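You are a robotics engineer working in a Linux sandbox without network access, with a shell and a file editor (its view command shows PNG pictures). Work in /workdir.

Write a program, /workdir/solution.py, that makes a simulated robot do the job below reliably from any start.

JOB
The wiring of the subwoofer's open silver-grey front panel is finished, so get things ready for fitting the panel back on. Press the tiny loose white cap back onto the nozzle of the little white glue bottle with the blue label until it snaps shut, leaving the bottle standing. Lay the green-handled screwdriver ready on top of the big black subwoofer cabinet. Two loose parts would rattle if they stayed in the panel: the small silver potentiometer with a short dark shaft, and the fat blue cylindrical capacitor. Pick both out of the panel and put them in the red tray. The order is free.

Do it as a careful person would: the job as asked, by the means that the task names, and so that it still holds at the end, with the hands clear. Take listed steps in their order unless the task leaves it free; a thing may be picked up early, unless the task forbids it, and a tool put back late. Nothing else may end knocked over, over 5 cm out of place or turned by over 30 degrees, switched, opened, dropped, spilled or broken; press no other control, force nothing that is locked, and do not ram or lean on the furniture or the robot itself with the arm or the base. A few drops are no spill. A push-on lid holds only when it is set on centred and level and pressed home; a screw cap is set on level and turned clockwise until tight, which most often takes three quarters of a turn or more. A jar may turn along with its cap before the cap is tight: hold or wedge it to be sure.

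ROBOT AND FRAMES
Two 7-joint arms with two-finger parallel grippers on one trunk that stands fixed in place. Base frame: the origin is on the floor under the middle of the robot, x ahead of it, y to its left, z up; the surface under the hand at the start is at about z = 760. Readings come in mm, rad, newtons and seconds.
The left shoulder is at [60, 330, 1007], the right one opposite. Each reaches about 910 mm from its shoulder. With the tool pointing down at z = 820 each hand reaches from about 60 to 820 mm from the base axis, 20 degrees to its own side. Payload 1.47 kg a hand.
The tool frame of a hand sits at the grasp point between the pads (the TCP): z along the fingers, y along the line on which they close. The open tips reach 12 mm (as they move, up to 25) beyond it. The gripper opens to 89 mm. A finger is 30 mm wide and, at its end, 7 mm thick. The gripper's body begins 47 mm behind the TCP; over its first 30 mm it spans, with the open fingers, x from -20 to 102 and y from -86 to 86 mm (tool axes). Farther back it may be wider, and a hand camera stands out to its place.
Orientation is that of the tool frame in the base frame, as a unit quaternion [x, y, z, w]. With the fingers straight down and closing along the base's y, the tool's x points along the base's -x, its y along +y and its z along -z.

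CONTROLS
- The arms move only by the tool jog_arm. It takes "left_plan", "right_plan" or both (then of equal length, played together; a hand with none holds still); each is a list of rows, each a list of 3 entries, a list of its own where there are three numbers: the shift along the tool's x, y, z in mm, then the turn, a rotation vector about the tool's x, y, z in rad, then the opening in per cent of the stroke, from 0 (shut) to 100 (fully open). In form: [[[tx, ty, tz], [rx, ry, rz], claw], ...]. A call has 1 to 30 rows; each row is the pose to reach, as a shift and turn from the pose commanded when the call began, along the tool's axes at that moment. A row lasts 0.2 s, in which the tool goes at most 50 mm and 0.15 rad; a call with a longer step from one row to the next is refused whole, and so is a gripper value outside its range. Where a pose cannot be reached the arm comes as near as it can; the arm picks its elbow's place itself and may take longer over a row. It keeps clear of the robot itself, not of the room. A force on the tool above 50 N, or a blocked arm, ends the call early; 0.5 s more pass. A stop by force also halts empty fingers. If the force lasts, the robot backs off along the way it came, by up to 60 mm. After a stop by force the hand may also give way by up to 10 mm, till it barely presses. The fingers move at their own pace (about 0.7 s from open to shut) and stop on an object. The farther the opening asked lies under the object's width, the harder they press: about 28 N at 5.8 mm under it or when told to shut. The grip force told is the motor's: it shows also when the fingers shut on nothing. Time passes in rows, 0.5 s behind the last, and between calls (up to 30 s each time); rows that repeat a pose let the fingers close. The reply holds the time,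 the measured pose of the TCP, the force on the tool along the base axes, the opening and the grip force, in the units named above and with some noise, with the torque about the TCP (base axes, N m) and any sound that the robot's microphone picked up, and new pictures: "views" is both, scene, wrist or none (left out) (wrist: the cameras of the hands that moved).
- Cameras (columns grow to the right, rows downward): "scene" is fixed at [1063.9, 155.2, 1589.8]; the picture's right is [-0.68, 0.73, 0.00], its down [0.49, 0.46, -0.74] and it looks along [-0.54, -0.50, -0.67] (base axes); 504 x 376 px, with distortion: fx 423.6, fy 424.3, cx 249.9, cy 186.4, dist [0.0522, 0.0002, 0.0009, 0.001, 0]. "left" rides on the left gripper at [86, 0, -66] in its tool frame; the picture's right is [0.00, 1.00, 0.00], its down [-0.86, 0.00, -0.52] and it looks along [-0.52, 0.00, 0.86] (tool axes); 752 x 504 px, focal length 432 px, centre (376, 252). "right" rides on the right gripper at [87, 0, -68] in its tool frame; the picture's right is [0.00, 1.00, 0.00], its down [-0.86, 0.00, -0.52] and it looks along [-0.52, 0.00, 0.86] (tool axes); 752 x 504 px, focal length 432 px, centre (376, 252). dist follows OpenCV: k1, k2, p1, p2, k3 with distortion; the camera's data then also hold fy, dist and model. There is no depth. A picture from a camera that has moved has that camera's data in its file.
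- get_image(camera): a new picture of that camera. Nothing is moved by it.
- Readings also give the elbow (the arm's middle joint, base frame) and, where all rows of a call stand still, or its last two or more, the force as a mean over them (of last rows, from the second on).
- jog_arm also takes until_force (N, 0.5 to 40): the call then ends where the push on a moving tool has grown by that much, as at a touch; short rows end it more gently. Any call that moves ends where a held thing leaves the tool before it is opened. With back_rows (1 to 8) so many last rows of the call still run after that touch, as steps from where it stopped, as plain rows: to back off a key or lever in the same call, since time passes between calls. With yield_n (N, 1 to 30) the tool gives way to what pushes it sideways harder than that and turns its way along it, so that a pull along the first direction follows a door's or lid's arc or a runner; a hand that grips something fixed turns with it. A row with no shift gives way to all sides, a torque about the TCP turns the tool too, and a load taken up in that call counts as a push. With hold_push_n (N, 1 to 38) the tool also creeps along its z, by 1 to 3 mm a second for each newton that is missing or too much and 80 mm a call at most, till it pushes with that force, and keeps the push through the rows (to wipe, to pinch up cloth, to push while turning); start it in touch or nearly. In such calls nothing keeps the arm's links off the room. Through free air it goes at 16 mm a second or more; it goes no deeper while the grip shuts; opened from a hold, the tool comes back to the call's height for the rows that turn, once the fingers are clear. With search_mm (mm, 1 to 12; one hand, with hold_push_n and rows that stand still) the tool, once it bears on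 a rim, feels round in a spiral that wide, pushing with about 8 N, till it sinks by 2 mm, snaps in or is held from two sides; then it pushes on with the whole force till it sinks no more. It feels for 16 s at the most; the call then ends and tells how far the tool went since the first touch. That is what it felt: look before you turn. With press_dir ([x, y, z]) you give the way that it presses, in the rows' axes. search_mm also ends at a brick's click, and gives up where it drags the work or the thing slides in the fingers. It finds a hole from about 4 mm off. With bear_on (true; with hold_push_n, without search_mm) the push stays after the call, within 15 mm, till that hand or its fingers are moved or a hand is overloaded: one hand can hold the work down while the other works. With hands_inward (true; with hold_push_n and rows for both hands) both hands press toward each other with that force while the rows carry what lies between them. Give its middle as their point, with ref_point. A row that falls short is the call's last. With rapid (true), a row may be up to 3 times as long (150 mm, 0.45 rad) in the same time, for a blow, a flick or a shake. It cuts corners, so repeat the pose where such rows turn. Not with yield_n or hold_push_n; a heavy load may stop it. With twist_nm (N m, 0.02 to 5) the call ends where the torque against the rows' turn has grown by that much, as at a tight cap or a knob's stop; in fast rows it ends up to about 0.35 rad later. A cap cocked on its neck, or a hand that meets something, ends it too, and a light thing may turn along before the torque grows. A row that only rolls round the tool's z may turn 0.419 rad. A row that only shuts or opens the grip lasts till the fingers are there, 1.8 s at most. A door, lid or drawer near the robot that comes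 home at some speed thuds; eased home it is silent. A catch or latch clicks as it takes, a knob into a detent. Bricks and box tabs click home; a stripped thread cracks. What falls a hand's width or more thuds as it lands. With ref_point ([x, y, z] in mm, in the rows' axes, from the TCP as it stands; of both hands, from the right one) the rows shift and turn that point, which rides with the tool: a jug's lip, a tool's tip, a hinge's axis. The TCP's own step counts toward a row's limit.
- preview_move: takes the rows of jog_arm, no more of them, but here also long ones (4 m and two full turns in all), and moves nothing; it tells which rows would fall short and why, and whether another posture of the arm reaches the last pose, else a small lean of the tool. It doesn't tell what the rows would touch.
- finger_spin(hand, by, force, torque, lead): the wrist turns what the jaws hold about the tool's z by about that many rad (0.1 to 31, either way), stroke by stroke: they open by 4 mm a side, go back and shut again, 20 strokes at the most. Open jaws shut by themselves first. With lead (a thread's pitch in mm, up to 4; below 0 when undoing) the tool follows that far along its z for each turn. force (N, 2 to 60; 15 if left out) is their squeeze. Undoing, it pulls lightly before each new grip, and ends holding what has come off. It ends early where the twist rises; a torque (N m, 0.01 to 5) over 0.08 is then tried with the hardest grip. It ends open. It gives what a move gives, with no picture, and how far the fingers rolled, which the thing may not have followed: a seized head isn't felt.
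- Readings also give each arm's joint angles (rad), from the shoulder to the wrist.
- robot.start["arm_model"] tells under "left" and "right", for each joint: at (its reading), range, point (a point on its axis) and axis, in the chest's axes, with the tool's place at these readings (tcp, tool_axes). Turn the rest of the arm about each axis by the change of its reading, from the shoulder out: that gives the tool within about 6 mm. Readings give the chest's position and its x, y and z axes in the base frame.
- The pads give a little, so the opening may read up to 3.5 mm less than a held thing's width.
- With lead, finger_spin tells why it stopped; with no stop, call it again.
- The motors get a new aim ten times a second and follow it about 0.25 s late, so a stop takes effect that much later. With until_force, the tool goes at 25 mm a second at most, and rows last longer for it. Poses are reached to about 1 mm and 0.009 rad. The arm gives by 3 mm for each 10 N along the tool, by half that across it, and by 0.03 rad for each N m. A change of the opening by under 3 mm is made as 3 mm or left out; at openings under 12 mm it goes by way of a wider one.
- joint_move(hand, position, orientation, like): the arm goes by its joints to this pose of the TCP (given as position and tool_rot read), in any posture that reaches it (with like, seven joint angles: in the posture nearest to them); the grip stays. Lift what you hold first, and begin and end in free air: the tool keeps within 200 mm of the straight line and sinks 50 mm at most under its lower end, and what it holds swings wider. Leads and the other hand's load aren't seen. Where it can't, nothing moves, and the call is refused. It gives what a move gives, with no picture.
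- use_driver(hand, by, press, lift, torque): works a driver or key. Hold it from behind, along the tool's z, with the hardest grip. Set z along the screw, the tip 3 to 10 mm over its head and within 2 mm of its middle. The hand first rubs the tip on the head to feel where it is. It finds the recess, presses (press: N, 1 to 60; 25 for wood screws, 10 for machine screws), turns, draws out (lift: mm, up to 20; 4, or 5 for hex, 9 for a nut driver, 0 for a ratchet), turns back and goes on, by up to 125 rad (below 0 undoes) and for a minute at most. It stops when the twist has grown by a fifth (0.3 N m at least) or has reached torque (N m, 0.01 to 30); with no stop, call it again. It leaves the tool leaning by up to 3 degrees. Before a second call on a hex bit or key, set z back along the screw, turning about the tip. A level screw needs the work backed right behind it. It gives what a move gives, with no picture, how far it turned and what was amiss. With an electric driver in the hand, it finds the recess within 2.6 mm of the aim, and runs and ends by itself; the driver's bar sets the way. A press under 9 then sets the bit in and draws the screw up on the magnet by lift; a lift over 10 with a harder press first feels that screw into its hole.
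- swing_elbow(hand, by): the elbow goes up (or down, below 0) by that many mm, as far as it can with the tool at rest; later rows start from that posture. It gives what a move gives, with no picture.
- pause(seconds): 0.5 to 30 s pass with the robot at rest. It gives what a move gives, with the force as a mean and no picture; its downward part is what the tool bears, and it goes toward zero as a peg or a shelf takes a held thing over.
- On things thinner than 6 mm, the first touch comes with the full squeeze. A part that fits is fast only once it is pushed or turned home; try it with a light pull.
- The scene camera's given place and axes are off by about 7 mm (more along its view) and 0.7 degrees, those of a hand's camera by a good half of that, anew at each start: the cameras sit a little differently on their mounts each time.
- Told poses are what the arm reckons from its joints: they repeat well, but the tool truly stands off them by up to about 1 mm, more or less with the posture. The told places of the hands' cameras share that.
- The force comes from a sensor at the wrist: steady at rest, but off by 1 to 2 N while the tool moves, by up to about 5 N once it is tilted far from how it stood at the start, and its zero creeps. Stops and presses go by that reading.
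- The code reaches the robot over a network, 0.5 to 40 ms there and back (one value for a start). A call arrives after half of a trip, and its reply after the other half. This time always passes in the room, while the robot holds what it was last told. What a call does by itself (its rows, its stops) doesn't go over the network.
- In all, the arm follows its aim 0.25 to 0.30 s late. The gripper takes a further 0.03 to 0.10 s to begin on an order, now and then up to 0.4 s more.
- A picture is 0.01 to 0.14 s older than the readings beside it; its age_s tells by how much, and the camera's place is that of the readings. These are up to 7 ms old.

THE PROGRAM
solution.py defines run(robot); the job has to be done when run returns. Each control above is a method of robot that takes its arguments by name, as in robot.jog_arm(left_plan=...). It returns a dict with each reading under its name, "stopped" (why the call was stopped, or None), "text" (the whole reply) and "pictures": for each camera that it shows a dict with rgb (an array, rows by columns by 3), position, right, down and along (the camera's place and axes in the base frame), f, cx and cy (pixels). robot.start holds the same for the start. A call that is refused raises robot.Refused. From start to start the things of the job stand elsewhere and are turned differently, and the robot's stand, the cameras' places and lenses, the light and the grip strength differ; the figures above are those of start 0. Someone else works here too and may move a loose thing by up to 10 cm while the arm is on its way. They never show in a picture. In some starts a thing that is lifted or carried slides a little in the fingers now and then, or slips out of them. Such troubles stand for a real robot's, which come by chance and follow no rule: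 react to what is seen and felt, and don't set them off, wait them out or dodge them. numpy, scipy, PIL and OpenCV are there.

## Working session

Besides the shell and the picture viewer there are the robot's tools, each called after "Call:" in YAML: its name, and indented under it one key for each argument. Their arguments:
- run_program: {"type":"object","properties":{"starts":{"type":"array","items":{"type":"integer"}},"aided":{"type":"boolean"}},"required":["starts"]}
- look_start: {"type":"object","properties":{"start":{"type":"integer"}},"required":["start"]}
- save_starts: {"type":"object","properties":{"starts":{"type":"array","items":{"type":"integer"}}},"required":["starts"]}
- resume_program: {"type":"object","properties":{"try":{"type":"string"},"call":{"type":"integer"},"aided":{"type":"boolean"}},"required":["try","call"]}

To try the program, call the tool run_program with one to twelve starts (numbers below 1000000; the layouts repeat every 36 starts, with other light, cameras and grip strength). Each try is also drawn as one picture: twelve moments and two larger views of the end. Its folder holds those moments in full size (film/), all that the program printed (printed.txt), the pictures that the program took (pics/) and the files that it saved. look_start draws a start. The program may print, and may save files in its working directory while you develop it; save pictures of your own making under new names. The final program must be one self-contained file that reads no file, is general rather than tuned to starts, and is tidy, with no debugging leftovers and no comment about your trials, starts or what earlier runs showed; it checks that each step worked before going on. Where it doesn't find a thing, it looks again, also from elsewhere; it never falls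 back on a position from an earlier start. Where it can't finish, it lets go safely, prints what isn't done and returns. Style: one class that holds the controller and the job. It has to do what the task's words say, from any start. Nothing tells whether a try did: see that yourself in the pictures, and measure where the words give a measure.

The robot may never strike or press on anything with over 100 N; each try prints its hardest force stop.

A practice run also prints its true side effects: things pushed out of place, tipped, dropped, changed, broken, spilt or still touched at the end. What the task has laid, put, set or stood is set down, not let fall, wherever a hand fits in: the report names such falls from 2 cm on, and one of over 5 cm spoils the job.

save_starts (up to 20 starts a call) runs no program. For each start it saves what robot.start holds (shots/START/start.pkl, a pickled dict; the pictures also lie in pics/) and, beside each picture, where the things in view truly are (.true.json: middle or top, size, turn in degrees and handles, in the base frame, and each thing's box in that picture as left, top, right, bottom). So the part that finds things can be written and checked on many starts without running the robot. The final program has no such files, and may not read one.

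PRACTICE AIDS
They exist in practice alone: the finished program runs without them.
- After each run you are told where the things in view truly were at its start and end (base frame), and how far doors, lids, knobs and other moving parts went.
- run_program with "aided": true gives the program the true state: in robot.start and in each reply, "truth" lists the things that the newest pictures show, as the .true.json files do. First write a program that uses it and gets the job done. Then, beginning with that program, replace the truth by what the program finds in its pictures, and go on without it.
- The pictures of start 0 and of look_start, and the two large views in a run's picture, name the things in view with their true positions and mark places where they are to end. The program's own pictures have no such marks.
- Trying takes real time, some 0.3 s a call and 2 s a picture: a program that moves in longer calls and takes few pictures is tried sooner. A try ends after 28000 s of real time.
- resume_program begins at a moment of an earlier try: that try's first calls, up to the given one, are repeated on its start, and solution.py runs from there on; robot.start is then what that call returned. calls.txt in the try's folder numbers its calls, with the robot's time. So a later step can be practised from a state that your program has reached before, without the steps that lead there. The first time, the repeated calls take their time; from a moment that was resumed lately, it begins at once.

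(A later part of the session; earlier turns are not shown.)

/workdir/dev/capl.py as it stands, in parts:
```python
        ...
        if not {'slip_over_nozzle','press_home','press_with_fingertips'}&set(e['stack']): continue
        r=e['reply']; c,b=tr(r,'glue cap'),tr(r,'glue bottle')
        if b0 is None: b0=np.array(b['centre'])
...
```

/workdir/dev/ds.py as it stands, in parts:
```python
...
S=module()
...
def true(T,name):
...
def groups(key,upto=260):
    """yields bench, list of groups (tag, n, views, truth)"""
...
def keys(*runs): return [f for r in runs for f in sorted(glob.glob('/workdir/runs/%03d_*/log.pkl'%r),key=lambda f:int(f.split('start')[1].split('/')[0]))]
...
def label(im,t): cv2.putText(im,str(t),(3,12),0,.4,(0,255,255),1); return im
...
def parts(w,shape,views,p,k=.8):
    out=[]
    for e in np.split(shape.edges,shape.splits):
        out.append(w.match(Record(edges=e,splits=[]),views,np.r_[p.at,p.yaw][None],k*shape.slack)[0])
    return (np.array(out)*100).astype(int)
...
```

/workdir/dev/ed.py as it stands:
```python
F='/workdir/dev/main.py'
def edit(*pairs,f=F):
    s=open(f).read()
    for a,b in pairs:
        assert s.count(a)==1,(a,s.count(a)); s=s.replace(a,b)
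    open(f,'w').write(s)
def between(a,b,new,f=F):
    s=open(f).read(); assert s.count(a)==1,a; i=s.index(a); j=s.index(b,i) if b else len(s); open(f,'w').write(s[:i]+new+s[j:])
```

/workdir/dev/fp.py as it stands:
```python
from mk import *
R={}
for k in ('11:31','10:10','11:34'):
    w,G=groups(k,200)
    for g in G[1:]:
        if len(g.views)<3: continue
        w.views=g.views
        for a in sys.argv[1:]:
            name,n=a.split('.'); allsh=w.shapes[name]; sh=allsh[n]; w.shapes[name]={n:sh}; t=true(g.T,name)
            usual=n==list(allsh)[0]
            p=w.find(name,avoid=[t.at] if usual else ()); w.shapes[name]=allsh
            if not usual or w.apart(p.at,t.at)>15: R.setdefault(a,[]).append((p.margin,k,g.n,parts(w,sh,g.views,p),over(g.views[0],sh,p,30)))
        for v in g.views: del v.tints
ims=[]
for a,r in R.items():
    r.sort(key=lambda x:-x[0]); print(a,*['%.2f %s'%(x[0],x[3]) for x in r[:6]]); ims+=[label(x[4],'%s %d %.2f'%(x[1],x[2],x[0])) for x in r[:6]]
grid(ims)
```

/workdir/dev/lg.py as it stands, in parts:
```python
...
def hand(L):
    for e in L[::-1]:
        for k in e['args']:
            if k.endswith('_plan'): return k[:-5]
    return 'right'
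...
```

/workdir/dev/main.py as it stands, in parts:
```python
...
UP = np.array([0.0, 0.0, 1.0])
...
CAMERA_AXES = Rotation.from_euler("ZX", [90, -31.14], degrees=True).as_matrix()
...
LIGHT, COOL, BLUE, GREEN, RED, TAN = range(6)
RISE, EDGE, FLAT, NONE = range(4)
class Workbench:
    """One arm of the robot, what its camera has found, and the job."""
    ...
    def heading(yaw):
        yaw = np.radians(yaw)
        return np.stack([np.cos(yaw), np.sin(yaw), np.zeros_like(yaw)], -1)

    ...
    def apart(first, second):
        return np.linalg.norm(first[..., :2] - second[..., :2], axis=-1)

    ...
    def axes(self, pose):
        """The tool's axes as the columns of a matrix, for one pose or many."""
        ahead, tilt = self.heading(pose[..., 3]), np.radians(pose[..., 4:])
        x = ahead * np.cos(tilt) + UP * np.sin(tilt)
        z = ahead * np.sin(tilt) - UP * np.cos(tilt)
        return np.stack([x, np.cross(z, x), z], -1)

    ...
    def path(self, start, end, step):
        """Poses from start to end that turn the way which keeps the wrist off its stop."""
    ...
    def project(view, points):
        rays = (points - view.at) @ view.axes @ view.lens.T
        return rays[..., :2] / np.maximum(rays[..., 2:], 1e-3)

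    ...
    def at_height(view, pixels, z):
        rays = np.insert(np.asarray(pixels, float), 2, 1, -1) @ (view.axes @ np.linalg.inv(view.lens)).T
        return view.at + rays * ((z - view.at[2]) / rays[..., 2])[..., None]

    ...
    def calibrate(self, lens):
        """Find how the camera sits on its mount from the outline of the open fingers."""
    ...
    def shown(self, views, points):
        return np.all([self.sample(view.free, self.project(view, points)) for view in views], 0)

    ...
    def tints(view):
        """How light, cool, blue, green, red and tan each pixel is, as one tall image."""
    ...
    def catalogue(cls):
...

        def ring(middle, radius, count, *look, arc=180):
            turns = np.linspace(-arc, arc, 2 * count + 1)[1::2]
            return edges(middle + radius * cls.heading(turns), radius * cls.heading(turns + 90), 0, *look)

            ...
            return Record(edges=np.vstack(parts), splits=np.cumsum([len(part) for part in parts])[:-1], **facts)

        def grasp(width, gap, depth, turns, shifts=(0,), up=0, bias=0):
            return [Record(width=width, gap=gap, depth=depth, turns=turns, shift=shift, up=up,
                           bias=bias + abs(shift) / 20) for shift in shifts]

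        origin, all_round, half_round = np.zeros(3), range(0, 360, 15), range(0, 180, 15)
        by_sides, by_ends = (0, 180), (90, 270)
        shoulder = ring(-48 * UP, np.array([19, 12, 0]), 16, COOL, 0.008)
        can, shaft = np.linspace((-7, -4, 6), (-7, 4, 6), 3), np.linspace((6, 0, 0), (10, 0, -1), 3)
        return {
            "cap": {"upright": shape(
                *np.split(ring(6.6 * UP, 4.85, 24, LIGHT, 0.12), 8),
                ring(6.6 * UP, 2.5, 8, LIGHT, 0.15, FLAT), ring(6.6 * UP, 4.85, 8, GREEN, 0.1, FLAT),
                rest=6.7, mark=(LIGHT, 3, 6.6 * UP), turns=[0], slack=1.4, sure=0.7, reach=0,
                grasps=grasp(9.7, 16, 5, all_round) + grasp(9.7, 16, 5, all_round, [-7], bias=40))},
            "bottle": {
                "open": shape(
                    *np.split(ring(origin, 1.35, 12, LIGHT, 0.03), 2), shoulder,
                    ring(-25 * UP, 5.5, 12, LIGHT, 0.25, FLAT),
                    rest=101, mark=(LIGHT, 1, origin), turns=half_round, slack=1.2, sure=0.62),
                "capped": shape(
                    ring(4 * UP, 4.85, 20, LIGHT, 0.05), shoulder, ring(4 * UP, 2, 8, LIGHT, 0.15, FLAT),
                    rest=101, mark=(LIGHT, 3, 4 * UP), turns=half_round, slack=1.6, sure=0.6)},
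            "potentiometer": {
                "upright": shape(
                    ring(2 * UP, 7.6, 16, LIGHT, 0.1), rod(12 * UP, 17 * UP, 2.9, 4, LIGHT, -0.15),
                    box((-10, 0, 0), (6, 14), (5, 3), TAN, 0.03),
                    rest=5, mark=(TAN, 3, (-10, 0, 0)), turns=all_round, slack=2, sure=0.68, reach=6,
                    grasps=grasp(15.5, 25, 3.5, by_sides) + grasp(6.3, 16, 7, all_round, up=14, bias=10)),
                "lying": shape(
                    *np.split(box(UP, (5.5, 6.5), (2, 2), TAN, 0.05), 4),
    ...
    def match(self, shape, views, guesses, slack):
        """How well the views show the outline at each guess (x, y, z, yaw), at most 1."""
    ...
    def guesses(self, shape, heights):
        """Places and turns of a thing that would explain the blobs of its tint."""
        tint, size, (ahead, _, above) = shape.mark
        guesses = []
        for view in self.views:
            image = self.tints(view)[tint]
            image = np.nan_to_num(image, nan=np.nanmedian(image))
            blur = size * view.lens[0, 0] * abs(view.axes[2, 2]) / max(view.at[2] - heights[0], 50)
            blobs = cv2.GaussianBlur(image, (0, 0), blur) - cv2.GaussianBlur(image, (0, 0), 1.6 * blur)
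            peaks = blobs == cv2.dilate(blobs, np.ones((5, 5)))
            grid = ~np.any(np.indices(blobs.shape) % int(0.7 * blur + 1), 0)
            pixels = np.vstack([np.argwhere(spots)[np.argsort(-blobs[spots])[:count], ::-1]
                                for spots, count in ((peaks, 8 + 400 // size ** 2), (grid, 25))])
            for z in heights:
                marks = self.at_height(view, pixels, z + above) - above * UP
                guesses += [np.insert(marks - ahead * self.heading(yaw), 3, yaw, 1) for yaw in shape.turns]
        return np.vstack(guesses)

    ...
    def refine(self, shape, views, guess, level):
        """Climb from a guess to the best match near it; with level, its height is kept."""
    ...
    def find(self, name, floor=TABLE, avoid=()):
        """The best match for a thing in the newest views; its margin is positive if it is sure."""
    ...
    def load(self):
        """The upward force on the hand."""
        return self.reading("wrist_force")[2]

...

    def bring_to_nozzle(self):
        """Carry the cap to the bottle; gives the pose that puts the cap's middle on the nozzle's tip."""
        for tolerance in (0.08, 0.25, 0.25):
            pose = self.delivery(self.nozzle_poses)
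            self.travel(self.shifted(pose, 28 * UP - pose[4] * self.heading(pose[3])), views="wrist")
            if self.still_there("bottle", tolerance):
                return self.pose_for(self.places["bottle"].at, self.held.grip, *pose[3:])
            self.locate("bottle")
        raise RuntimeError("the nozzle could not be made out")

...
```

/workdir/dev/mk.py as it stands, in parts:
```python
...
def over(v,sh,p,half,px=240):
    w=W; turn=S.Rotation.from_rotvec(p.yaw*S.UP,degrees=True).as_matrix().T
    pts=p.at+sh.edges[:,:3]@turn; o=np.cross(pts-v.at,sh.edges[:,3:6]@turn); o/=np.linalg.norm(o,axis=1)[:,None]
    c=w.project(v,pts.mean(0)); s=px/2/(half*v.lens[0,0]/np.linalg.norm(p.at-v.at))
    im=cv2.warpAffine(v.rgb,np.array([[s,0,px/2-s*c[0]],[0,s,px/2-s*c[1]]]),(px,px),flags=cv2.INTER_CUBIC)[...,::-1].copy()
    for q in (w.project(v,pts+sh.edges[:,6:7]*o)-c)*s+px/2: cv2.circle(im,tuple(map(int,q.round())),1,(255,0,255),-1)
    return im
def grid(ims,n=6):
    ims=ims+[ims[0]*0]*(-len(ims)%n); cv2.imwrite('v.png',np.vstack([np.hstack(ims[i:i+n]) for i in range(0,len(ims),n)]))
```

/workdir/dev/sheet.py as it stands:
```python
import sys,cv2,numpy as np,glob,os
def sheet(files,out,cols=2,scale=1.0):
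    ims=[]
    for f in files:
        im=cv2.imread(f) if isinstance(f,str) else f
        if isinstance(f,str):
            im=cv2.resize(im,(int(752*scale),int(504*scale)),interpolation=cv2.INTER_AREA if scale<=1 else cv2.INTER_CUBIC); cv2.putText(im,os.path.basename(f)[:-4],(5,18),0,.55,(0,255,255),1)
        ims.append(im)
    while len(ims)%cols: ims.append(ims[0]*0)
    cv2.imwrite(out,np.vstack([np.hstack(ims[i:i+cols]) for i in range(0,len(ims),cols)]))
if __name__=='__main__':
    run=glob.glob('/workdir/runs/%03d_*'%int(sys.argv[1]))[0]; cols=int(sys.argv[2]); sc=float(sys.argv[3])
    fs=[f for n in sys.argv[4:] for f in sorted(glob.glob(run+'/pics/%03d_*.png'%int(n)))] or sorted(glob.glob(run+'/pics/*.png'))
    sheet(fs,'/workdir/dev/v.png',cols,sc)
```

Call:
run_program:
  starts: [79210,43205]
  aided: true

```text
start 79210: the program ran to its end; ended at 259 s after 110 calls; force stops 0; side effects: none; picture: runs/019_start79210/film.png
truly, at the start (base frame, mm): instant glue bottle middle [655.0, -500.0, 811.0], turned 29.0 degrees; green screwdriver middle [600.0, -495.0, 774.0], turned -90.0 degrees; subwoofer cabinet middle [923.0, -276.0, 880.0], turned -78.0 degrees; loose potentiometer middle [656.0, -276.0, 783.0], turned -90.0 degrees; red scrap tray top [620.0, 20.0, 763.0], turned -90.0 degrees; blue capacitor middle [644.0, -357.0, 784.0], turned 0.0 degrees; red solder spool middle [642.0, -78.0, 800.0], turned 110.0 degrees
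truly, at the end (base frame, mm): instant glue bottle middle [656.0, -501.0, 811.0], turned 29.0 degrees; green screwdriver middle [937.0, -276.0, 1004.0], turned 3.0 degrees; subwoofer cabinet middle [923.0, -276.0, 880.0], turned -78.0 degrees; loose potentiometer middle [620.0, -5.0, 776.0], turned 180.0 degrees; red scrap tray top [621.0, 20.0, 763.0], turned -90.0 degrees; blue capacitor middle [622.0, 47.0, 775.0], turned 179.0 degrees; red solder spool middle [642.0, -78.0, 800.0], turned 110.0 degrees; red scrap tray middle [621.0, 20.0, 772.0], turned -90.0 degrees; speaker mains cord middle [697.0, -129.0, 716.0]; satellite speaker middle [840.0, 2.0, 836.0], turned 107.0 degrees; black key fob middle [731.0, 189.0, 764.0], turned -125.0 degrees; speaker switch middle [507.0, -64.0, 626.0], turned to -11.0 degrees (shut -11.0, open 11.0); white speaker wire middle [873.0, -45.0, 776.0]; speaker plug middle [500.0, -128.0, 618.0], turned -90.0 degrees; silver front panel middle [661.0, -317.0, 785.0], turned -105.0 degrees; lilac wire middle [697.0, -334.0, 792.0]
truly, parts that move: speaker switch turns from -11 (shut) to 11 (open) degrees: -11 at the start, -11 to -11 on the way, -11 at the end

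start 43205: the program ran to its end; ended at 384 s after 145 calls; force stops 0; side effects: none; picture: runs/019_start43205/film.png
truly, at the start (base frame, mm): instant glue bottle middle [427.0, -474.0, 811.0], turned 54.0 degrees; green screwdriver middle [350.0, -495.0, 774.0], turned -90.0 degrees; subwoofer cabinet middle [673.0, -276.0, 880.0], turned -78.0 degrees; loose potentiometer middle [406.0, -276.0, 783.0], turned -90.0 degrees; red scrap tray top [370.0, 20.0, 763.0], turned -90.0 degrees; blue capacitor middle [394.0, -357.0, 784.0], turned 0.0 degrees; red solder spool middle [392.0, -78.0, 800.0], turned 110.0 degrees; lilac signal wire middle [427.0, -366.0, 796.0]; lilac signal wire middle [432.0, -367.0, 796.0]; lilac signal wire middle [436.0, -368.0, 797.0]; red scrap tray middle [370.0, 20.0, 772.0], turned -90.0 degrees; ribbon cable wire middle [511.0, -275.0, 833.0]; ribbon cable wire middle [510.0, -273.0, 832.0]; ribbon cable wire middle [507.0, -269.0, 831.0]; ribbon cable wire middle [509.0, -271.0, 831.0]; lilac wire middle [447.0, -334.0, 792.0]
truly, at the end (base frame, mm): instant glue bottle middle [428.0, -476.0, 811.0], turned 54.0 degrees; green screwdriver middle [712.0, -266.0, 1004.0], turned 13.0 degrees; subwoofer cabinet middle [673.0, -276.0, 880.0], turned -78.0 degrees; loose potentiometer middle [369.0, 46.0, 776.0], turned -91.0 degrees; red scrap tray top [370.0, 20.0, 763.0], turned -90.0 degrees; blue capacitor middle [370.0, -2.0, 774.0], turned -179.0 degrees; red solder spool middle [392.0, -78.0, 800.0], turned 110.0 degrees; red scrap tray middle [370.0, 20.0, 772.0], turned -90.0 degrees; speaker mains cord middle [447.0, -129.0, 716.0]; satellite speaker middle [590.0, 3.0, 836.0],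 turned 107.0 degrees; speaker switch middle [257.0, -64.0, 626.0], turned to -11.0 degrees (shut -11.0, open 11.0); black key fob middle [481.0, 190.0, 764.0], turned -125.0 degrees; speaker plug middle [250.0, -128.0, 618.0], turned -90.0 degrees; ribbon cable wire middle [507.0, -271.0, 831.0]; ribbon cable wire middle [509.0, -271.0, 831.0]; ribbon cable wire middle [510.0, -273.0, 832.0]
truly, parts that move: speaker switch turns from -11 (shut) to 11 (open) degrees: -11 at the start, -11 to -11 on the way, -11 at the end
```

```bash
cd /workdir/runs/018_start79210; ls pics | grep png | head -60 | tr '\n' ' '; ls; ls film; cat > /workdir/dev/rp.py <<'E'
import sys,glob,cv2,numpy as np
d=glob.glob('/workdir/runs/%03d_start%s'%(int(sys.argv[1]),sys.argv[2]))[0]; ims=[]
for n in sys.argv[3:]:
    f=glob.glob(d+'/pics/%03d_*.png'%int(n))[0]; im=cv2.resize(cv2.imread(f),(500,335),interpolation=cv2.INTER_AREA); cv2.putText(im,n,(3,14),0,.5,(0,255,255),1); ims.append(im)
while len(ims)%3: ims.append(ims[0]*0)
cv2.imwrite('/workdir/dev/v.png',np.vstack([np.hstack(ims[i:i+3]) for i in range(0,len(ims),3)]))
E
```

```text
000_left.png 000_right.png 000_scene.png 006_right.png 007_right.png 008_right.png 011_right.png 012_right.png 013_right.png 017_right.png 018_right.png 019_right.png 022_right.png 023_right.png 024_right.png 027_right.png 036_right.png 038_right.png 040_right.png 041_right.png 044_right.png 045_right.png 046_right.png 052_right.png 053_right.png 054_right.png 057_right.png 058_right.png 059_right.png 062_right.png 063_right.png 064_right.png 067_right.png 068_right.png 069_right.png 072_right.png 073_right.png 074_right.png 077_right.png 078_right.png 079_right.png 082_right.png 083_right.png 084_right.png 087_right.png 088_right.png 089_right.png 092_right.png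 093_right.png 094_right.png 097_right.png 098_right.png 099_right.png 103_right.png 104_right.png 105_right.png 108_right.png 109_right.png 110_right.png 112_right.png calls.txt
film
film.png
pics
printed.txt
solution.py
00_0s.png
01_41s.png
02_82s.png
03_135s.png
04_193s.png
05_270s.png
06_335s.png
07_459s.png
08_630s.png
09_778s.png
10_913s.png
11_1059s.png
```

```bash
cd /workdir/dev; python3 rp.py 18 79210 22 27 36 38 44 52
```

```text
(no output)
```

View /workdir/dev/v.png

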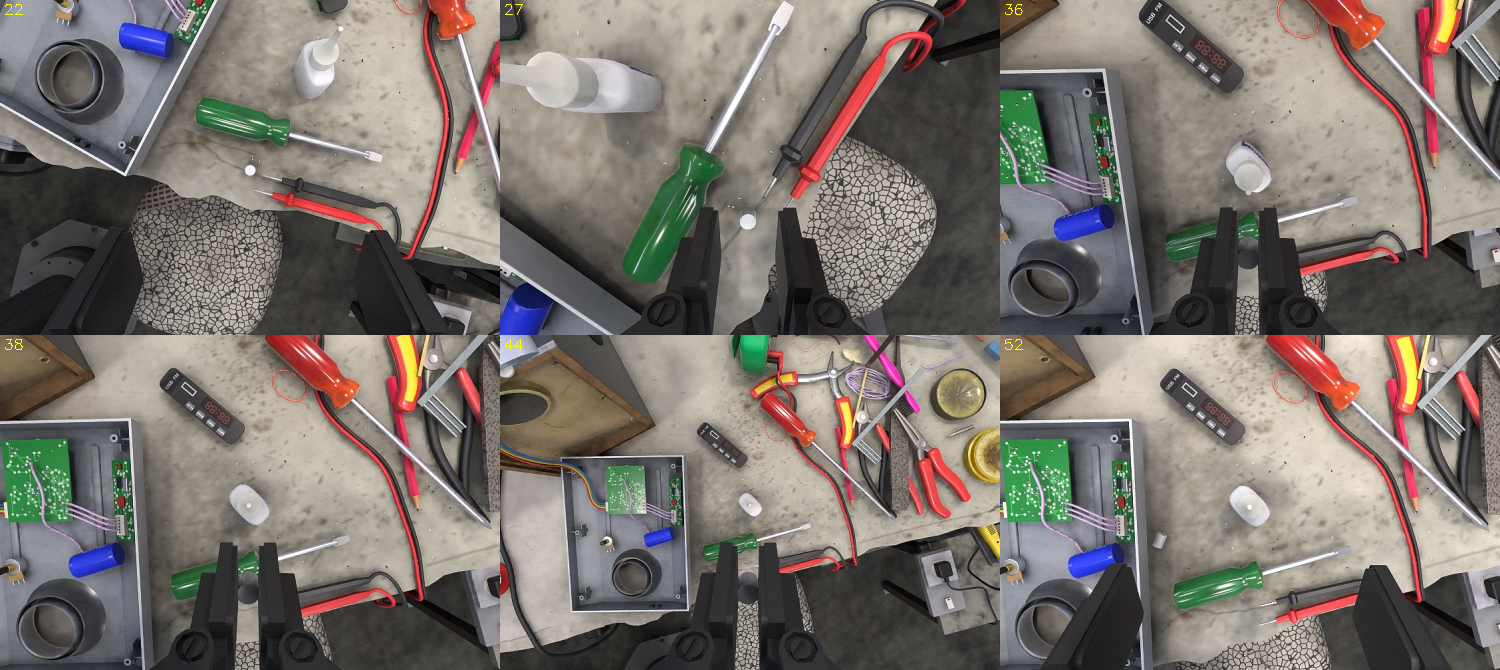

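```bash
cd /workdir/dev; python3 - <<'E'
import cv2,numpy as np,glob,json
d='/workdir/runs/018_start79210/pics/'
ims=[cv2.resize(cv2.imread(d+'%03d_right.png'%n)[300:440,336:416],None,fx=2.2,fy=2.2,interpolation=cv2.INTER_CUBIC) for n in (36,38,40,41,44,45,46)]
top=np.hstack(ims)
from ds import S
W=S.Workbench
def view(n):
    j=json.load(open(d+'%03d_right.json'%n)); return j
j=view(52); print(j)
def cam(j): return S.Record(at=np.array(j['position']),axes=np.column_stack([j[k] for k in('right','down','along')]),lens=np.array([[j['f'],0,j['cx']],[0,j['f'],j['cy']],[0,0,1]]))
p=W.at_height(cam(j),[160*1.504,205*1.504],765); print(p); o=[]
for f in sorted(glob.glob(d+'*_right.png')):
    n=int(f[-13:-10])
    if n<52 or n>200: continue
    c=cam(view(n)); q=W.project(c,p); dist=np.linalg.norm(c.at-p)
    if 30<q[0]<720 and 30<q[1]<470 and dist<330: o.append(cv2.resize(cv2.getRectSubPix(cv2.imread(f),(50,50),tuple(map(float,q))),(176,176),interpolation=cv2.INTER_CUBIC))
print(len(o)); o=(o[::max(1,len(o)//7)]+[o[0]*0]*7)[:7]
cv2.imwrite('v.png',np.vstack([top,np.hstack(o)]))
E
```

```text
{'position': [657.3, -498.3, 1036.4], 'right': [-0.2709, -0.9626, 0.0044], 'down': [-0.9626, 0.2709, 0.0022], 'along': [-0.0033, -0.0036, -1.0], 'f': 431.8, 'cx': 376.0, 'cy': 252.0, 'age_s': 0.036}
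[ 645.4 -407.9  765. ]
29
```

View /workdir/dev/v.png

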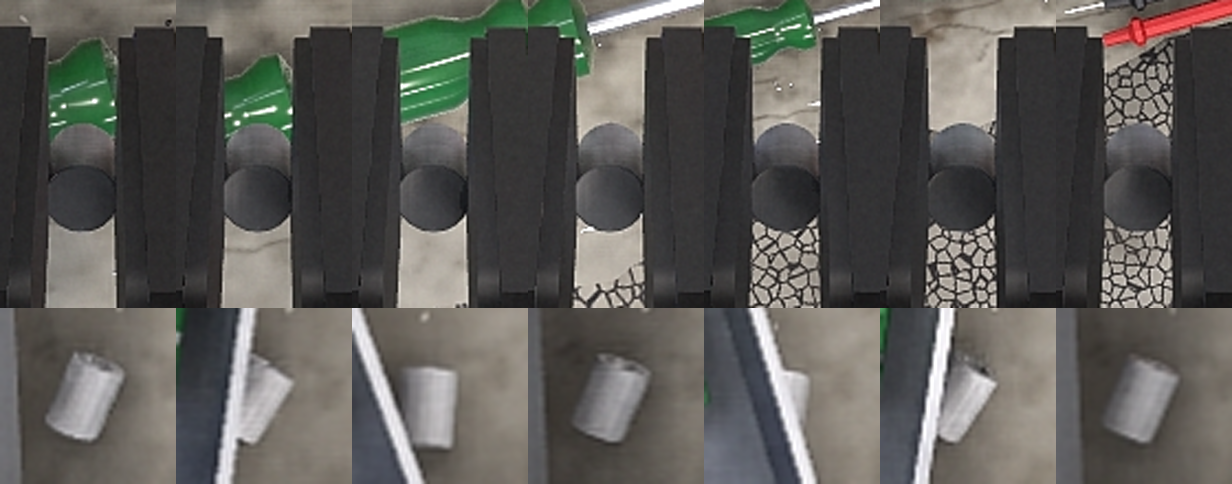

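```bash
cd /workdir/dev; cat > plain.py <<'E'
from mk import *
import json
def pview(w,d,n,width=88.8):
    f=glob.glob('/workdir/runs/%s/pics/%03d_*.png'%(d,n))[0]; h=f.split('_')[-1][:-4]; j=json.load(open(f[:-3]+'json')); j['rgb']=cv2.imread(f)[...,::-1].copy()
    ax=np.column_stack([j[k] for k in('right','down','along')]); w.hand=h
    w.readings.update({'pictures':{h:j},h+'_position':j['position']-ax@S.CAMERA_AXES.T@S.CAMERA_AT,h+'_width':width}); return w.view()
def pcal(d,ns):
    w=S.Workbench(Record(start={})); V=[pview(w,d,n) for n in ns]; w.finger_pictures=[cv2.cvtColor(v.rgb,cv2.COLOR_RGB2GRAY) for v in V]; w.calibrate(V[0].lens); return w
E
cat > bot_ds.py <<'E'
from plain import *
C=[]
d='018_start79210'; w=pcal(d,(6,7,8,11,12,13,17,18,19,22,23,24)); t=Record(at=np.array([655.,-500,861]),yaw=29.)
for ns,wd in (((17,18,19),88.8),((36,),9.6),((38,40,41),9.6),((52,53,54),88.8)): C.append(Record(k='18@%d'%ns[0],views=[pview(w,d,n,wd) for n in ns],t=t,capped=False))
for k in keys(10,11,14,15,16,17,19):
    w,G=groups(k,100)
    for g in G:
        if g.tag.endswith('confirm:bottle/inspect') and len(g.views)==3 or g.tag.endswith('bring_to_nozzle'):
            t=true(g.T,'bottle'); c=true(g.T,'cap'); v=g.views[0]
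            if np.linalg.norm(w.project(v,t.at)-[376,252])<(80 if len(g.views)==3 else 200): C.append(Record(k=k.split('/')[-2][1:].replace('_start',':')+'@%d'%g.n,views=g.views,t=t,capped=np.linalg.norm(c.at-t.at)<5))
pickle.dump(C,open('/tmp/bot.pkl','wb')); print(len(C))
E
python3 bot_ds.py; cat > bot.py <<'E'
from mk import *
C=pickle.load(open('/tmp/bot.pkl','rb')); R={}
for c in C:
    for n,sh in W.shapes['bottle'].items():
        p=max((W.refine(sh,c.views,np.r_[c.t.at,c.t.yaw+a],True) for a in (0,90)),key=lambda p:p.margin)
        R.setdefault((len(c.views),'capped' if c.capped else 'open',n),[]).append((p.margin,c,p,W.apart(p.at,c.t.at)))
ims=[]
for key,r in R.items():
    r.sort(key=lambda x:x[0]*(1 if key[1]==key[2] else -1)); e=np.array([x[3] for x in r])
    print(key,len(r),'med %.2f err %.2f/%.1f |'%(np.median([x[0] for x in r]),e.mean(),e.max()),*['%.2f %s'%(m,parts(W,p.shape,c.views,p)) for m,c,p,_ in r[:4]])
    if key[1]==key[2]=='open': ims+=[label(over(c.views[0],p.shape,p,17),'%s %.2f'%(c.k,m)) for m,c,p,_ in r[:6]]
grid(ims)
E
python3 bot.py
```

```text
174bash:  6767 Killed                     python3 bot.py
```

View /workdir/dev/v.png

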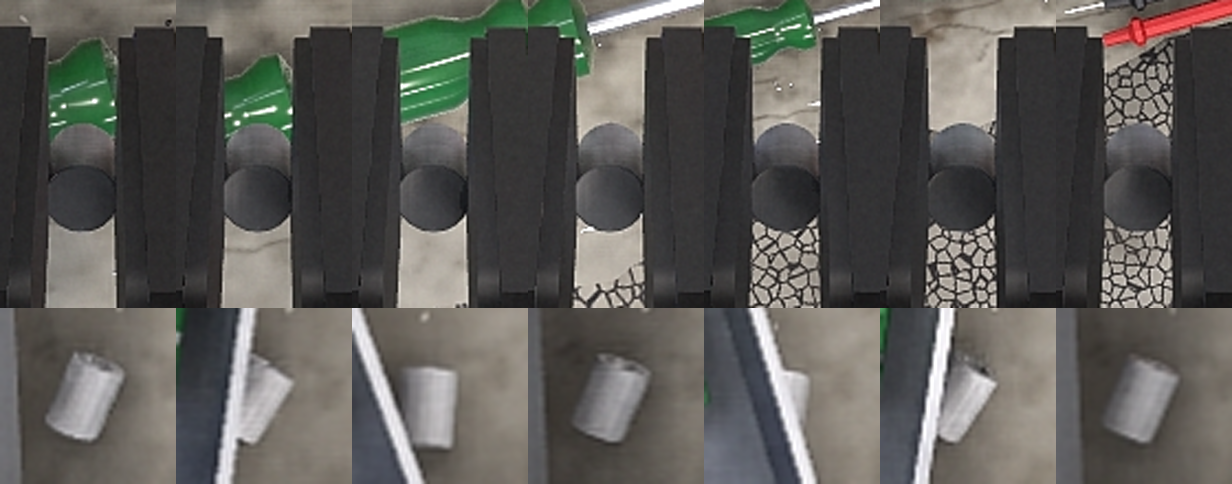

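```bash
cd /workdir/dev; sed -i 's/^ims=\[\]$/    for v in c.views: del v.tints\nims=[]/' bot.py; time python3 bot.py
```

```text
(3, 'open', 'open') 76 med 0.12 err 0.83/2.0 | 0.05 [90 87 53 72] 0.06 [90 87 55 74] 0.07 [87 84 58 72] 0.07 [90 86 57 73]
(3, 'open', 'capped') 76 med -0.25 err 2.88/5.4 | -0.17 [36 43 65] -0.17 [35 49 61] -0.17 [39 37 62] -0.18 [33 50 58]
(1, 'open', 'open') 55 med 0.15 err 0.84/4.0 | -0.15 [88 50 32 50] -0.15 [85 41 34 60] -0.14 [69 83 29 56] -0.11 [84 86 31 55]
(1, 'open', 'capped') 55 med -0.27 err 3.06/7.5 | -0.02 [51 53 80] -0.13 [40 47 68] -0.15 [41 41 56] -0.17 [32 40 77]
(3, 'capped', 'open') 43 med -0.21 err 3.32/4.2 | -0.15 [47 39 41 74] -0.16 [38 45 41 77] -0.16 [37 53 39 73] -0.17 [36 54 39 74]
(3, 'capped', 'capped') 43 med 0.18 err 0.94/2.1 | 0.13 [84 62 93] 0.13 [85 61 96] 0.13 [85 62 96] 0.15 [83 65 94]
real	0m11.399s
user	0m9.675s
sys	0m1.793s
```

View /workdir/dev/v.png

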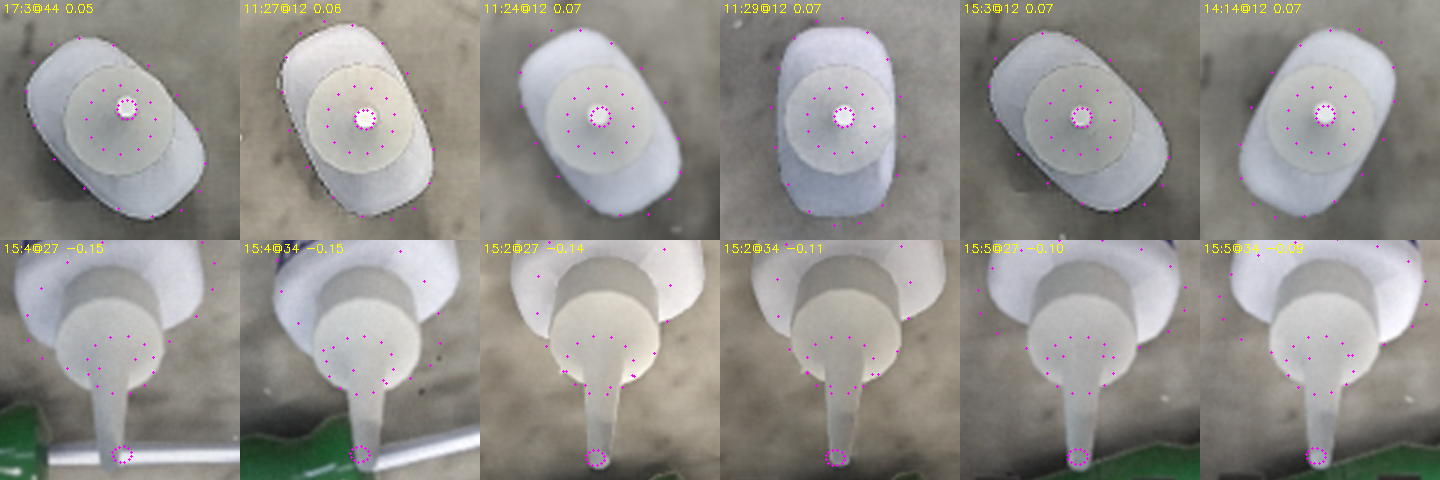

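```bash
cd /workdir/dev; cat > bot2.py <<'E'
from mk import *
C=pickle.load(open('/tmp/bot.pkl','rb')); ims=[]
for c in C[:4]:
    W.views=c.views; sh=W.shapes['bottle']['open']; q=W.refine(sh,c.views,np.r_[c.t.at,c.t.yaw],True)
    p=W.find('bottle'); print(c.k,'%.2f'%p.margin,(p.at-c.t.at).round(1),round(p.yaw),parts(W,p.shape,c.views,p),'| %.2f'%q.margin,(q.at-c.t.at).round(1),round(q.yaw),parts(W,sh,c.views,q),[v.at.round() for v in c.views])
    ims+=[label(over(v,sh,q,20),c.k) for v in c.views]
grid(ims,5)
E
python3 bot2.py
```

```text
18@17 0.15 [0.7 1.3 0. ] 27 [88 90 68 81] | 0.15 [0.6 1.4 0. ] 28 [88 90 68 81] [array([ 663., -498., 1040.]), array([ 649., -477., 1039.]), array([ 640., -510., 1039.])]
18@36 0.03 [ -2.8 131.3   0. ] 95 [65 69 63 63] | -0.02 [1.2 1.1 0. ] 38 [79 94 38 81] [array([ 698., -511., 1008.])]
18@38 -0.15 [-26.9 154.3   0. ] 133 [94 70 29 37] | 0.13 [0.8 1.4 0. ] 28 [84 87 67 78] [array([ 658., -501., 1039.]), array([ 646., -479., 1039.]), array([ 638., -511., 1039.])]
18@52 0.12 [0.9 1.5 0. ] 29 [88 90 64 80] | 0.12 [1.  1.4 0. ] 29 [88 90 64 80] [array([ 660., -500., 1040.]), array([ 646., -479., 1039.]), array([ 637., -513., 1039.])]
```

View /workdir/dev/v.png

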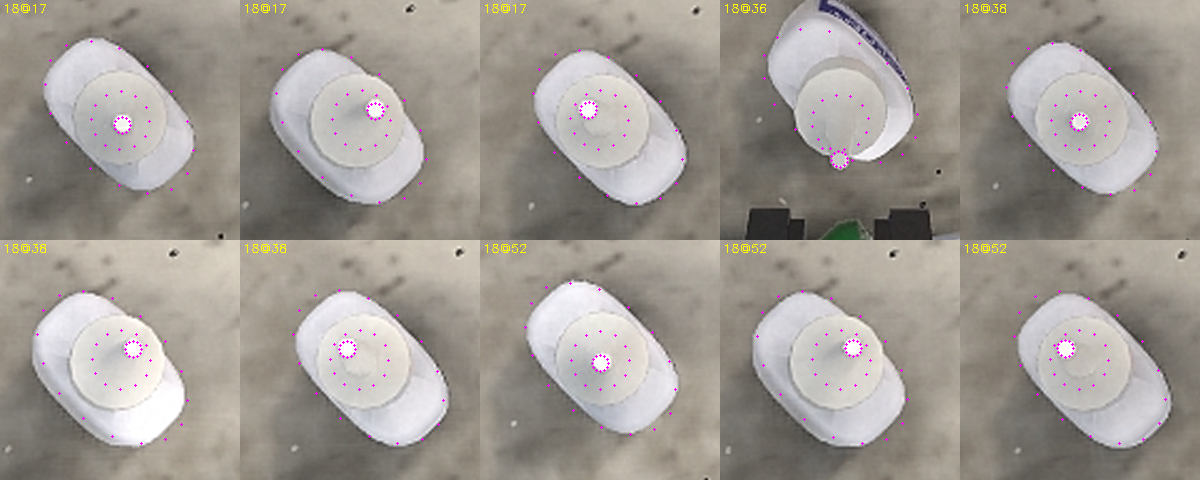

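```bash
cd /workdir/dev; cat > bot3.py <<'E'
from mk import *
from multiprocessing import Pool
cv2.setNumThreads(1)
C=[c for c in pickle.load(open('/tmp/bot.pkl','rb')) if len(c.views)==3 and not c.capped]
def one(i):
    c=C[i]; W.views=c.views; ranks=[]
    for v in c.views:
        im=W.tints(v)[0]; im=np.nan_to_num(im,nan=np.nanmedian(im)); b=v.lens[0,0]*abs(v.axes[2,2])/(v.at[2]-861)
        bl=cv2.GaussianBlur(im,(0,0),b)-cv2.GaussianBlur(im,(0,0),1.6*b); pk=bl==cv2.dilate(bl,np.ones((5,5))); px=np.argwhere(pk)[np.argsort(-bl[pk]),::-1]
        hit=np.linalg.norm(px-W.project(v,c.t.at),axis=1)<7; mid=np.linalg.norm(px-[376,252],axis=1)<130
        ranks.append((hit.argmax() if hit.any() else 9999,hit[mid].argmax() if hit[mid].any() else 9999))
    t=time.time(); p=W.find('bottle')
    for v in c.views: del v.tints
    return (*np.min(ranks,0),p.margin,W.apart(p.at,c.t.at),time.time()-t)
r=np.array([one(i) for i in range(len(C))]); print(np.sort(r[:,0])[-8:],np.sort(r[:,1])[-8:],np.sort(r[:,2])[:5].round(2),np.sort(r[:,3])[-4:],r[:,4].mean())
E
python3 bot3.py
```

```text
[314. 316. 333. 336. 366. 378. 392. 424.] [25. 26. 29. 30. 34. 39. 40. 41.] [-0.1  0.1  0.1  0.1  0.1] [  1.8   2.    2.  156.6] 0.6873562618305809
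```

```bash
cd /workdir/dev; cat > /tmp/e.py <<'E'
import sys; sys.path.insert(0,'/workdir/dev')
from ed import *
edit(('''            grid = ~np.any(np.indices(blobs.shape) % int(0.7 * blur + 1), 0)
            pixels = np.vstack([np.argwhere(spots)[np.argsort(-blobs[spots])[:count], ::-1]
                                for spots, count in ((peaks, 8 + 400 // size ** 2), (grid, 25))])
''','''            rows, columns = indices = np.indices(blobs.shape)
            central = peaks & (np.hypot(columns - view.lens[0, 2], rows - view.lens[1, 2]) < 130)
            grid = ~np.any(indices % int(0.7 * blur + 1), 0)
            quotas = (peaks, 8 + 700 // size ** 2), (central, 4 + 100 // size ** 2), (grid, 25)
            pixels = np.vstack([np.argwhere(spots)[np.argsort(-blobs[spots])[:count], ::-1]
                                for spots, count in quotas])
'''))
E
python3 /tmp/e.py; cat > bot4.py <<'E'
from mk import *
C=pickle.load(open('/tmp/bot.pkl','rb')); R={}
def sh(z,a,b,r,con,tint=1):
    t=np.linspace(-180,180,33)[1::2]; rad=np.array([a,b,0]); P=z*S.UP+rad*W.heading(t); A=rad*W.heading(t+90)
    return Record(edges=np.c_[P,A,np.tile([r,tint,con,0],(16,1))],splits=[])
opts=[(-48,19,12,0,.008),(-48,19,12,-1,.008),(-48,19,12,-2,.008),(-48,20,13,-2,.008),(-48,20,13.5,-3,.008),(-55,20,13.5,-3,.008),(-62,20,13.5,-3,.008),(-62,21,15,-4.5,.008),(-70,21,15,-4.5,.008)]
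for c in C:
    for o in opts: R.setdefault(o,{1:[],3:[]})[len(c.views)].append(W.match(sh(*o),c.views,np.r_[c.t.at,c.t.yaw][None],.96)[0])
    for v in c.views: del v.tints
for o,r in R.items(): print(o,*[np.percentile(r[k],[0,10,50]).__mul__(100).round() for k in(1,3)])
E
python3 bot4.py
```

```text
(-48, 19, 12, 0, 0.008) [ 5. 19. 57.] [29. 45. 58.]
(-48, 19, 12, -1, 0.008) [21. 36. 75.] [54. 64. 74.]
(-48, 19, 12, -2, 0.008) [44. 47. 78.] [62. 73. 79.]
(-48, 20, 13, -2, 0.008) [30. 48. 77.] [62. 70. 78.]
(-48, 20, 13.5, -3, 0.008) [34. 64. 79.] [72. 78. 80.]
(-55, 20, 13.5, -3, 0.008) [25. 61. 79.] [75. 79. 80.]
(-62, 20, 13.5, -3, 0.008) [23. 58. 79.] [76. 79. 80.]
(-62, 21, 15, -4.5, 0.008) [41. 64. 80.] [76. 79. 80.]
(-70, 21, 15, -4.5, 0.008) [59. 69. 79.] [75. 78. 79.]
```

```bash
cd /workdir/dev; cat > /tmp/e.py <<'E'
import sys; sys.path.insert(0,'/workdir/dev')
from ed import *
edit(('''*look, arc=180):''','''*look, arc=180, spread=0):'''),
('''radius * cls.heading(turns + 90), 0, *look)''','''radius * cls.heading(turns + 90), -spread, *look)'''),
('ring(-48 * UP, np.array([19, 12, 0]), 16, COOL, 0.008)','ring(-70 * UP, np.array([21, 15, 0]), 16, COOL, 0.008, spread=4.5)'),
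('ring(-25 * UP, 5.5, 12, LIGHT, 0.25, FLAT)','ring(-29 * UP, 6.5, 12, LIGHT, 0.25, FLAT)'),
('slack=1.2, sure=0.62','slack=1.2, sure=0.7'),('slack=1.6, sure=0.6)','slack=1.6, sure=0.68)'))
E
python3 /tmp/e.py; python3 bot.py; python3 bot3.py; sed -i "s/usual=n==list(allsh)\[0\]/usual=n==list(allsh)[0] or name=='bottle'/" fp.py; python3 fp.py bottle.open bottle.capped
```

```text
(3, 'open', 'open') 76 med 0.11 err 0.66/1.7 | 0.09 [84 90 79 73] 0.09 [87 88 80 73] 0.09 [87 89 78 74] 0.09 [86 89 76 74]
(3, 'open', 'capped') 76 med -0.22 err 3.29/5.5 | -0.14 [40 77 70] -0.16 [40 77 62] -0.16 [41 77 59] -0.16 [38 76 67]
(1, 'open', 'open') 55 med 0.11 err 0.69/3.8 | -0.07 [85 52 73 66] -0.05 [65 92 59 59] -0.02 [80 82 66 60] -0.02 [88 76 67 59]
(1, 'open', 'capped') 55 med -0.25 err 3.42/7.2 | 0.03 [66 76 78] -0.07 [51 76 76] -0.08 [56 75 56] -0.09 [53 72 62]
(3, 'capped', 'open') 43 med -0.17 err 3.52/4.4 | -0.11 [55 54 78 57] -0.12 [52 49 77 72] -0.13 [48 49 77 72] -0.13 [49 48 75 72]
(3, 'capped', 'capped') 43 med 0.15 err 0.76/1.9 | 0.12 [76 75 96] 0.14 [84 78 88] 0.14 [81 77 96] 0.14 [77 80 97]
[314. 316. 333. 336. 366. 378. 392. 424.] [25. 26. 29. 30. 34. 39. 40. 41.] [0.1 0.1 0.1 0.1 0.1] [  1.6   1.7   1.7 163.6] 1.001166582107544
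bottle.open 0.04 [78 80 85 66] 0.00 [63 72 96 66] -0.02 [73 73 65 66] -0.02 [80 80 80 57] -0.03 [74 70 62 74] -0.04 [93 89 60 54]
bottle.capped -0.08 [60 60 61] -0.11 [56 66 53] -0.13 [34 96 72] -0.14 [49 96 41] -0.14 [37 89 67] -0.15 [57 53 51]
```

View /workdir/dev/v.png

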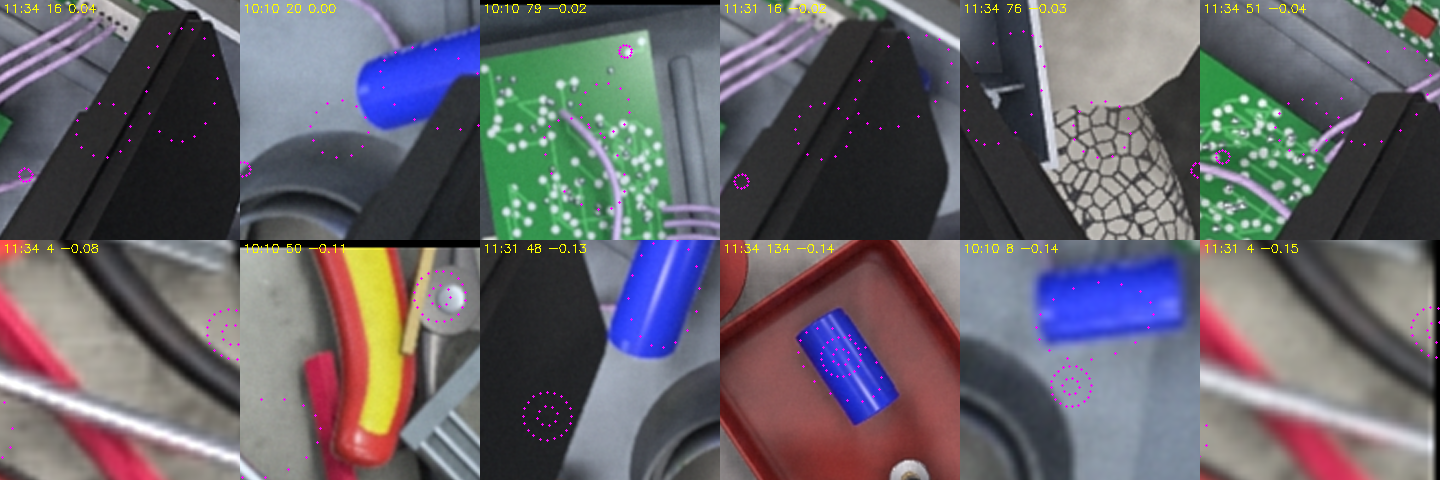

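```bash
cd /workdir/dev; cat > /tmp/e.py <<'E'
import sys; sys.path.insert(0,'/workdir/dev')
from ed import *
edit(('''        shoulder = ring(-70 * UP, np.array([21, 15, 0]), 16, COOL, 0.008, spread=4.5)
''','''        body = [*np.split(ring(-70 * UP, np.array([21, 15, 0]), 16, COOL, 0.008, spread=4.5), 2),
                np.vstack([ring(-70 * UP, 5, 4, tint, 0.12, NONE) for tint in (BLUE, GREEN)])]
'''),
('LIGHT, 0.03), 2), shoulder,','LIGHT, 0.03), 2), *body,'),('LIGHT, 0.05), shoulder,','LIGHT, 0.05), *body,'))
E
python3 /tmp/e.py; python3 bot.py; python3 bot3.py; python3 fp.py bottle.open bottle.capped
```

```text
(3, 'open', 'open') 76 med 0.12 err 0.65/1.8 | 0.10 [86 87 75 79 92 76] 0.10 [86 89 76 84 93 73] 0.10 [86 89 75 81 98 73] 0.10 [87 86 79 79 93 74]
(3, 'open', 'capped') 76 med -0.14 err 3.25/5.1 | -0.09 [40 76 78 93 70] -0.09 [41 74 80 98 59] -0.09 [40 76 78 98 62] -0.10 [40 74 78 98 54]
(1, 'open', 'open') 55 med 0.11 err 0.72/3.9 | -0.05 [71 90 76 54 90 53] -0.04 [ 83  53  65  78 100  66] -0.02 [ 80  84  58  73 100  56] -0.02 [90 76 79 60 90 56]
(1, 'open', 'capped') 55 med -0.18 err 3.23/4.8 | 0.05 [64 80 76 97 73] -0.02 [51 73 77 96 80] -0.03 [56 77 75 93 54] -0.04 [52 66 77 96 65]
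(3, 'capped', 'open') 43 med -0.12 err 3.52/4.3 | -0.06 [55 54 80 76 94 57] -0.07 [ 61  48  80  79 100  63] -0.08 [52 49 75 80 91 73] -0.08 [48 48 82 77 98 70]
(3, 'capped', 'capped') 43 med 0.16 err 0.70/1.9 | 0.10 [76 70 80 90 96] 0.13 [81 74 80 90 96] 0.13 [83 75 81 89 88] 0.14 [83 78 77 92 94]
[314. 316. 333. 336. 366. 378. 392. 424.] [25. 26. 29. 30. 34. 39. 40. 41.] [0.1 0.1 0.1 0.1 0.1] [1.5 1.5 1.7 1.7] 1.1495098597125004
bottle.open -0.03 [66 66 69 80 79 61] -0.04 [61 83 63 76 79 60] -0.04 [74 76 68 61 71 64] -0.04 [59 72 65 63 79 82] -0.04 [75 86 62 62 74 59] -0.05 [65 64 78 74 82 56]
bottle.capped -0.06 [59 56 54 99 62] -0.08 [56 63 68 95 49] -0.09 [56 60 52 99 50] -0.10 [61 66 62 95 45] -0.11 [45 60 67 76 69] -0.12 [52 46 84 73 53]
```

```bash
cd /workdir/dev; cat > /tmp/e.py <<'E'
import sys; sys.path.insert(0,'/workdir/dev')
from ed import *
edit(('slack=1.2, sure=0.7)','slack=1.2, sure=0.72)'),('slack=1.6, sure=0.68)','slack=1.6, sure=0.7)'))
E
python3 /tmp/e.py; cat > bot5.py <<'E'
from mk import *
C=[c for c in pickle.load(open('/tmp/bot.pkl','rb')) if len(c.views)==1]; sh=W.shapes['bottle']['open']; rng=np.random.default_rng(0); R={}
for c in C:
    for lo,hi in ((4,7),(7,12),(12,30),(30,100)):
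        for _ in range(8):
            g=np.r_[c.t.at+rng.uniform(lo,hi)*W.heading(rng.uniform(0,360)),c.t.yaw]; p=W.refine(sh,c.views,g,True)
            if W.apart(p.at,c.t.at)>2.5 and W.apart(p.at,g)<4.2: R.setdefault((lo,hi),[]).append(p.margin)
    for v in c.views: del v.tints
for k,r in R.items(): print(k,len(r),np.percentile(r,[50,90,99,100]).round(2))
E
python3 bot5.py; python3 - <<'E'
import sys; sys.path.insert(0,'/workdir/dev')
from lg import *
for f in sorted(glob.glob('/workdir/runs/01[2479]_*/log.pkl')):
    L,_=load(f); h=hand(L)
    for e in L[1:]:
        s=e['reply']['stopped']
        if s and 'as was asked' not in s: print(f.split('/')[-2],e['n'],e['stack'][-5:-2],e['reply'][h+'_position'],s[:150])
E
```

```text
(4, 7) 408 [-0.2 -0.1  0.   0.1]
(7, 12) 377 [-0.3 -0.2 -0.1  0. ]
(12, 30) 392 [-0.5 -0.3 -0.2 -0.1]
(30, 100) 413 [-0.5 -0.4 -0.3 -0.2]
```

```bash
cd /workdir/dev; cat > cap_ds.py <<'E'
from plain import *
C=[]
for k in keys(12,14,15):
    w,G=groups(k,150); n=0; last=None
    for g in G[1:]:
        t=g.T.get('glue cap')
        if len(g.views)<3 or not t or t['tilt']<45 or g.n<28: continue
        at=np.array(t['centre'])
        if w.shown(g.views,at[None])[0]: C.append(Record(k=k.split('/')[-2][1:].replace('_start',':'),n=g.n,views=g.views,t=t,at=at,d=np.linalg.norm(g.views[0].at-at))); n+=1; last=t
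    if n: print(C[-1].k,n,last['centre'],last['tilt'],last['yaw'],'bottle',g.T['instant glue bottle']['centre'],min(c.d for c in C[-n:]).round())
d='018_start79210'; w=pcal(d,(6,7,8,11,12,13,17,18,19,22,23,24)); at=np.array([645.4,-407.9,765])
for n in (52,57,62,67):
    V=[pview(w,d,n+i) for i in range(3)]
    if w.shown(V,at[None])[0]: C.append(Record(k='18',n=n,views=V,t={'tilt':90},at=at,d=np.linalg.norm(V[0].at-at)))
pickle.dump(C,open('/tmp/cap.pkl','wb'))
ims=[]
for k in dict.fromkeys(c.k for c in C):
    for c in sorted((c for c in C if c.k==k),key=lambda c:c.d)[:3]:
        v=c.views[0]; s=int(2*16*v.lens[0,0]/c.d); ims.append(label(cv2.resize(cv2.getRectSubPix(v.rgb[...,::-1].copy(),(s,s),tuple(map(float,W.project(v,c.at)))),(150,150),interpolation=cv2.INTER_CUBIC),'%s %.0f'%(k,c.d)))
grid(ims,9)
E
python3 cap_ds.py
```

```text
14:1 11 [685.0, 22.0, 765.0] 90 19.0 bottle [793.0, 65.0, 811.0] 262.0
14:4 11 [631.0, -499.0, 765.0] 90 -58.0 bottle [660.0, -511.0, 811.0] 257.0
15:7 13 [734.0, 110.0, 765.0] 90 -14.0 bottle [751.0, 100.0, 811.0] 275.0
15:9 12 [735.0, 134.0, 765.0] 90 168.0 bottle [776.0, 77.0, 811.0] 263.0
```

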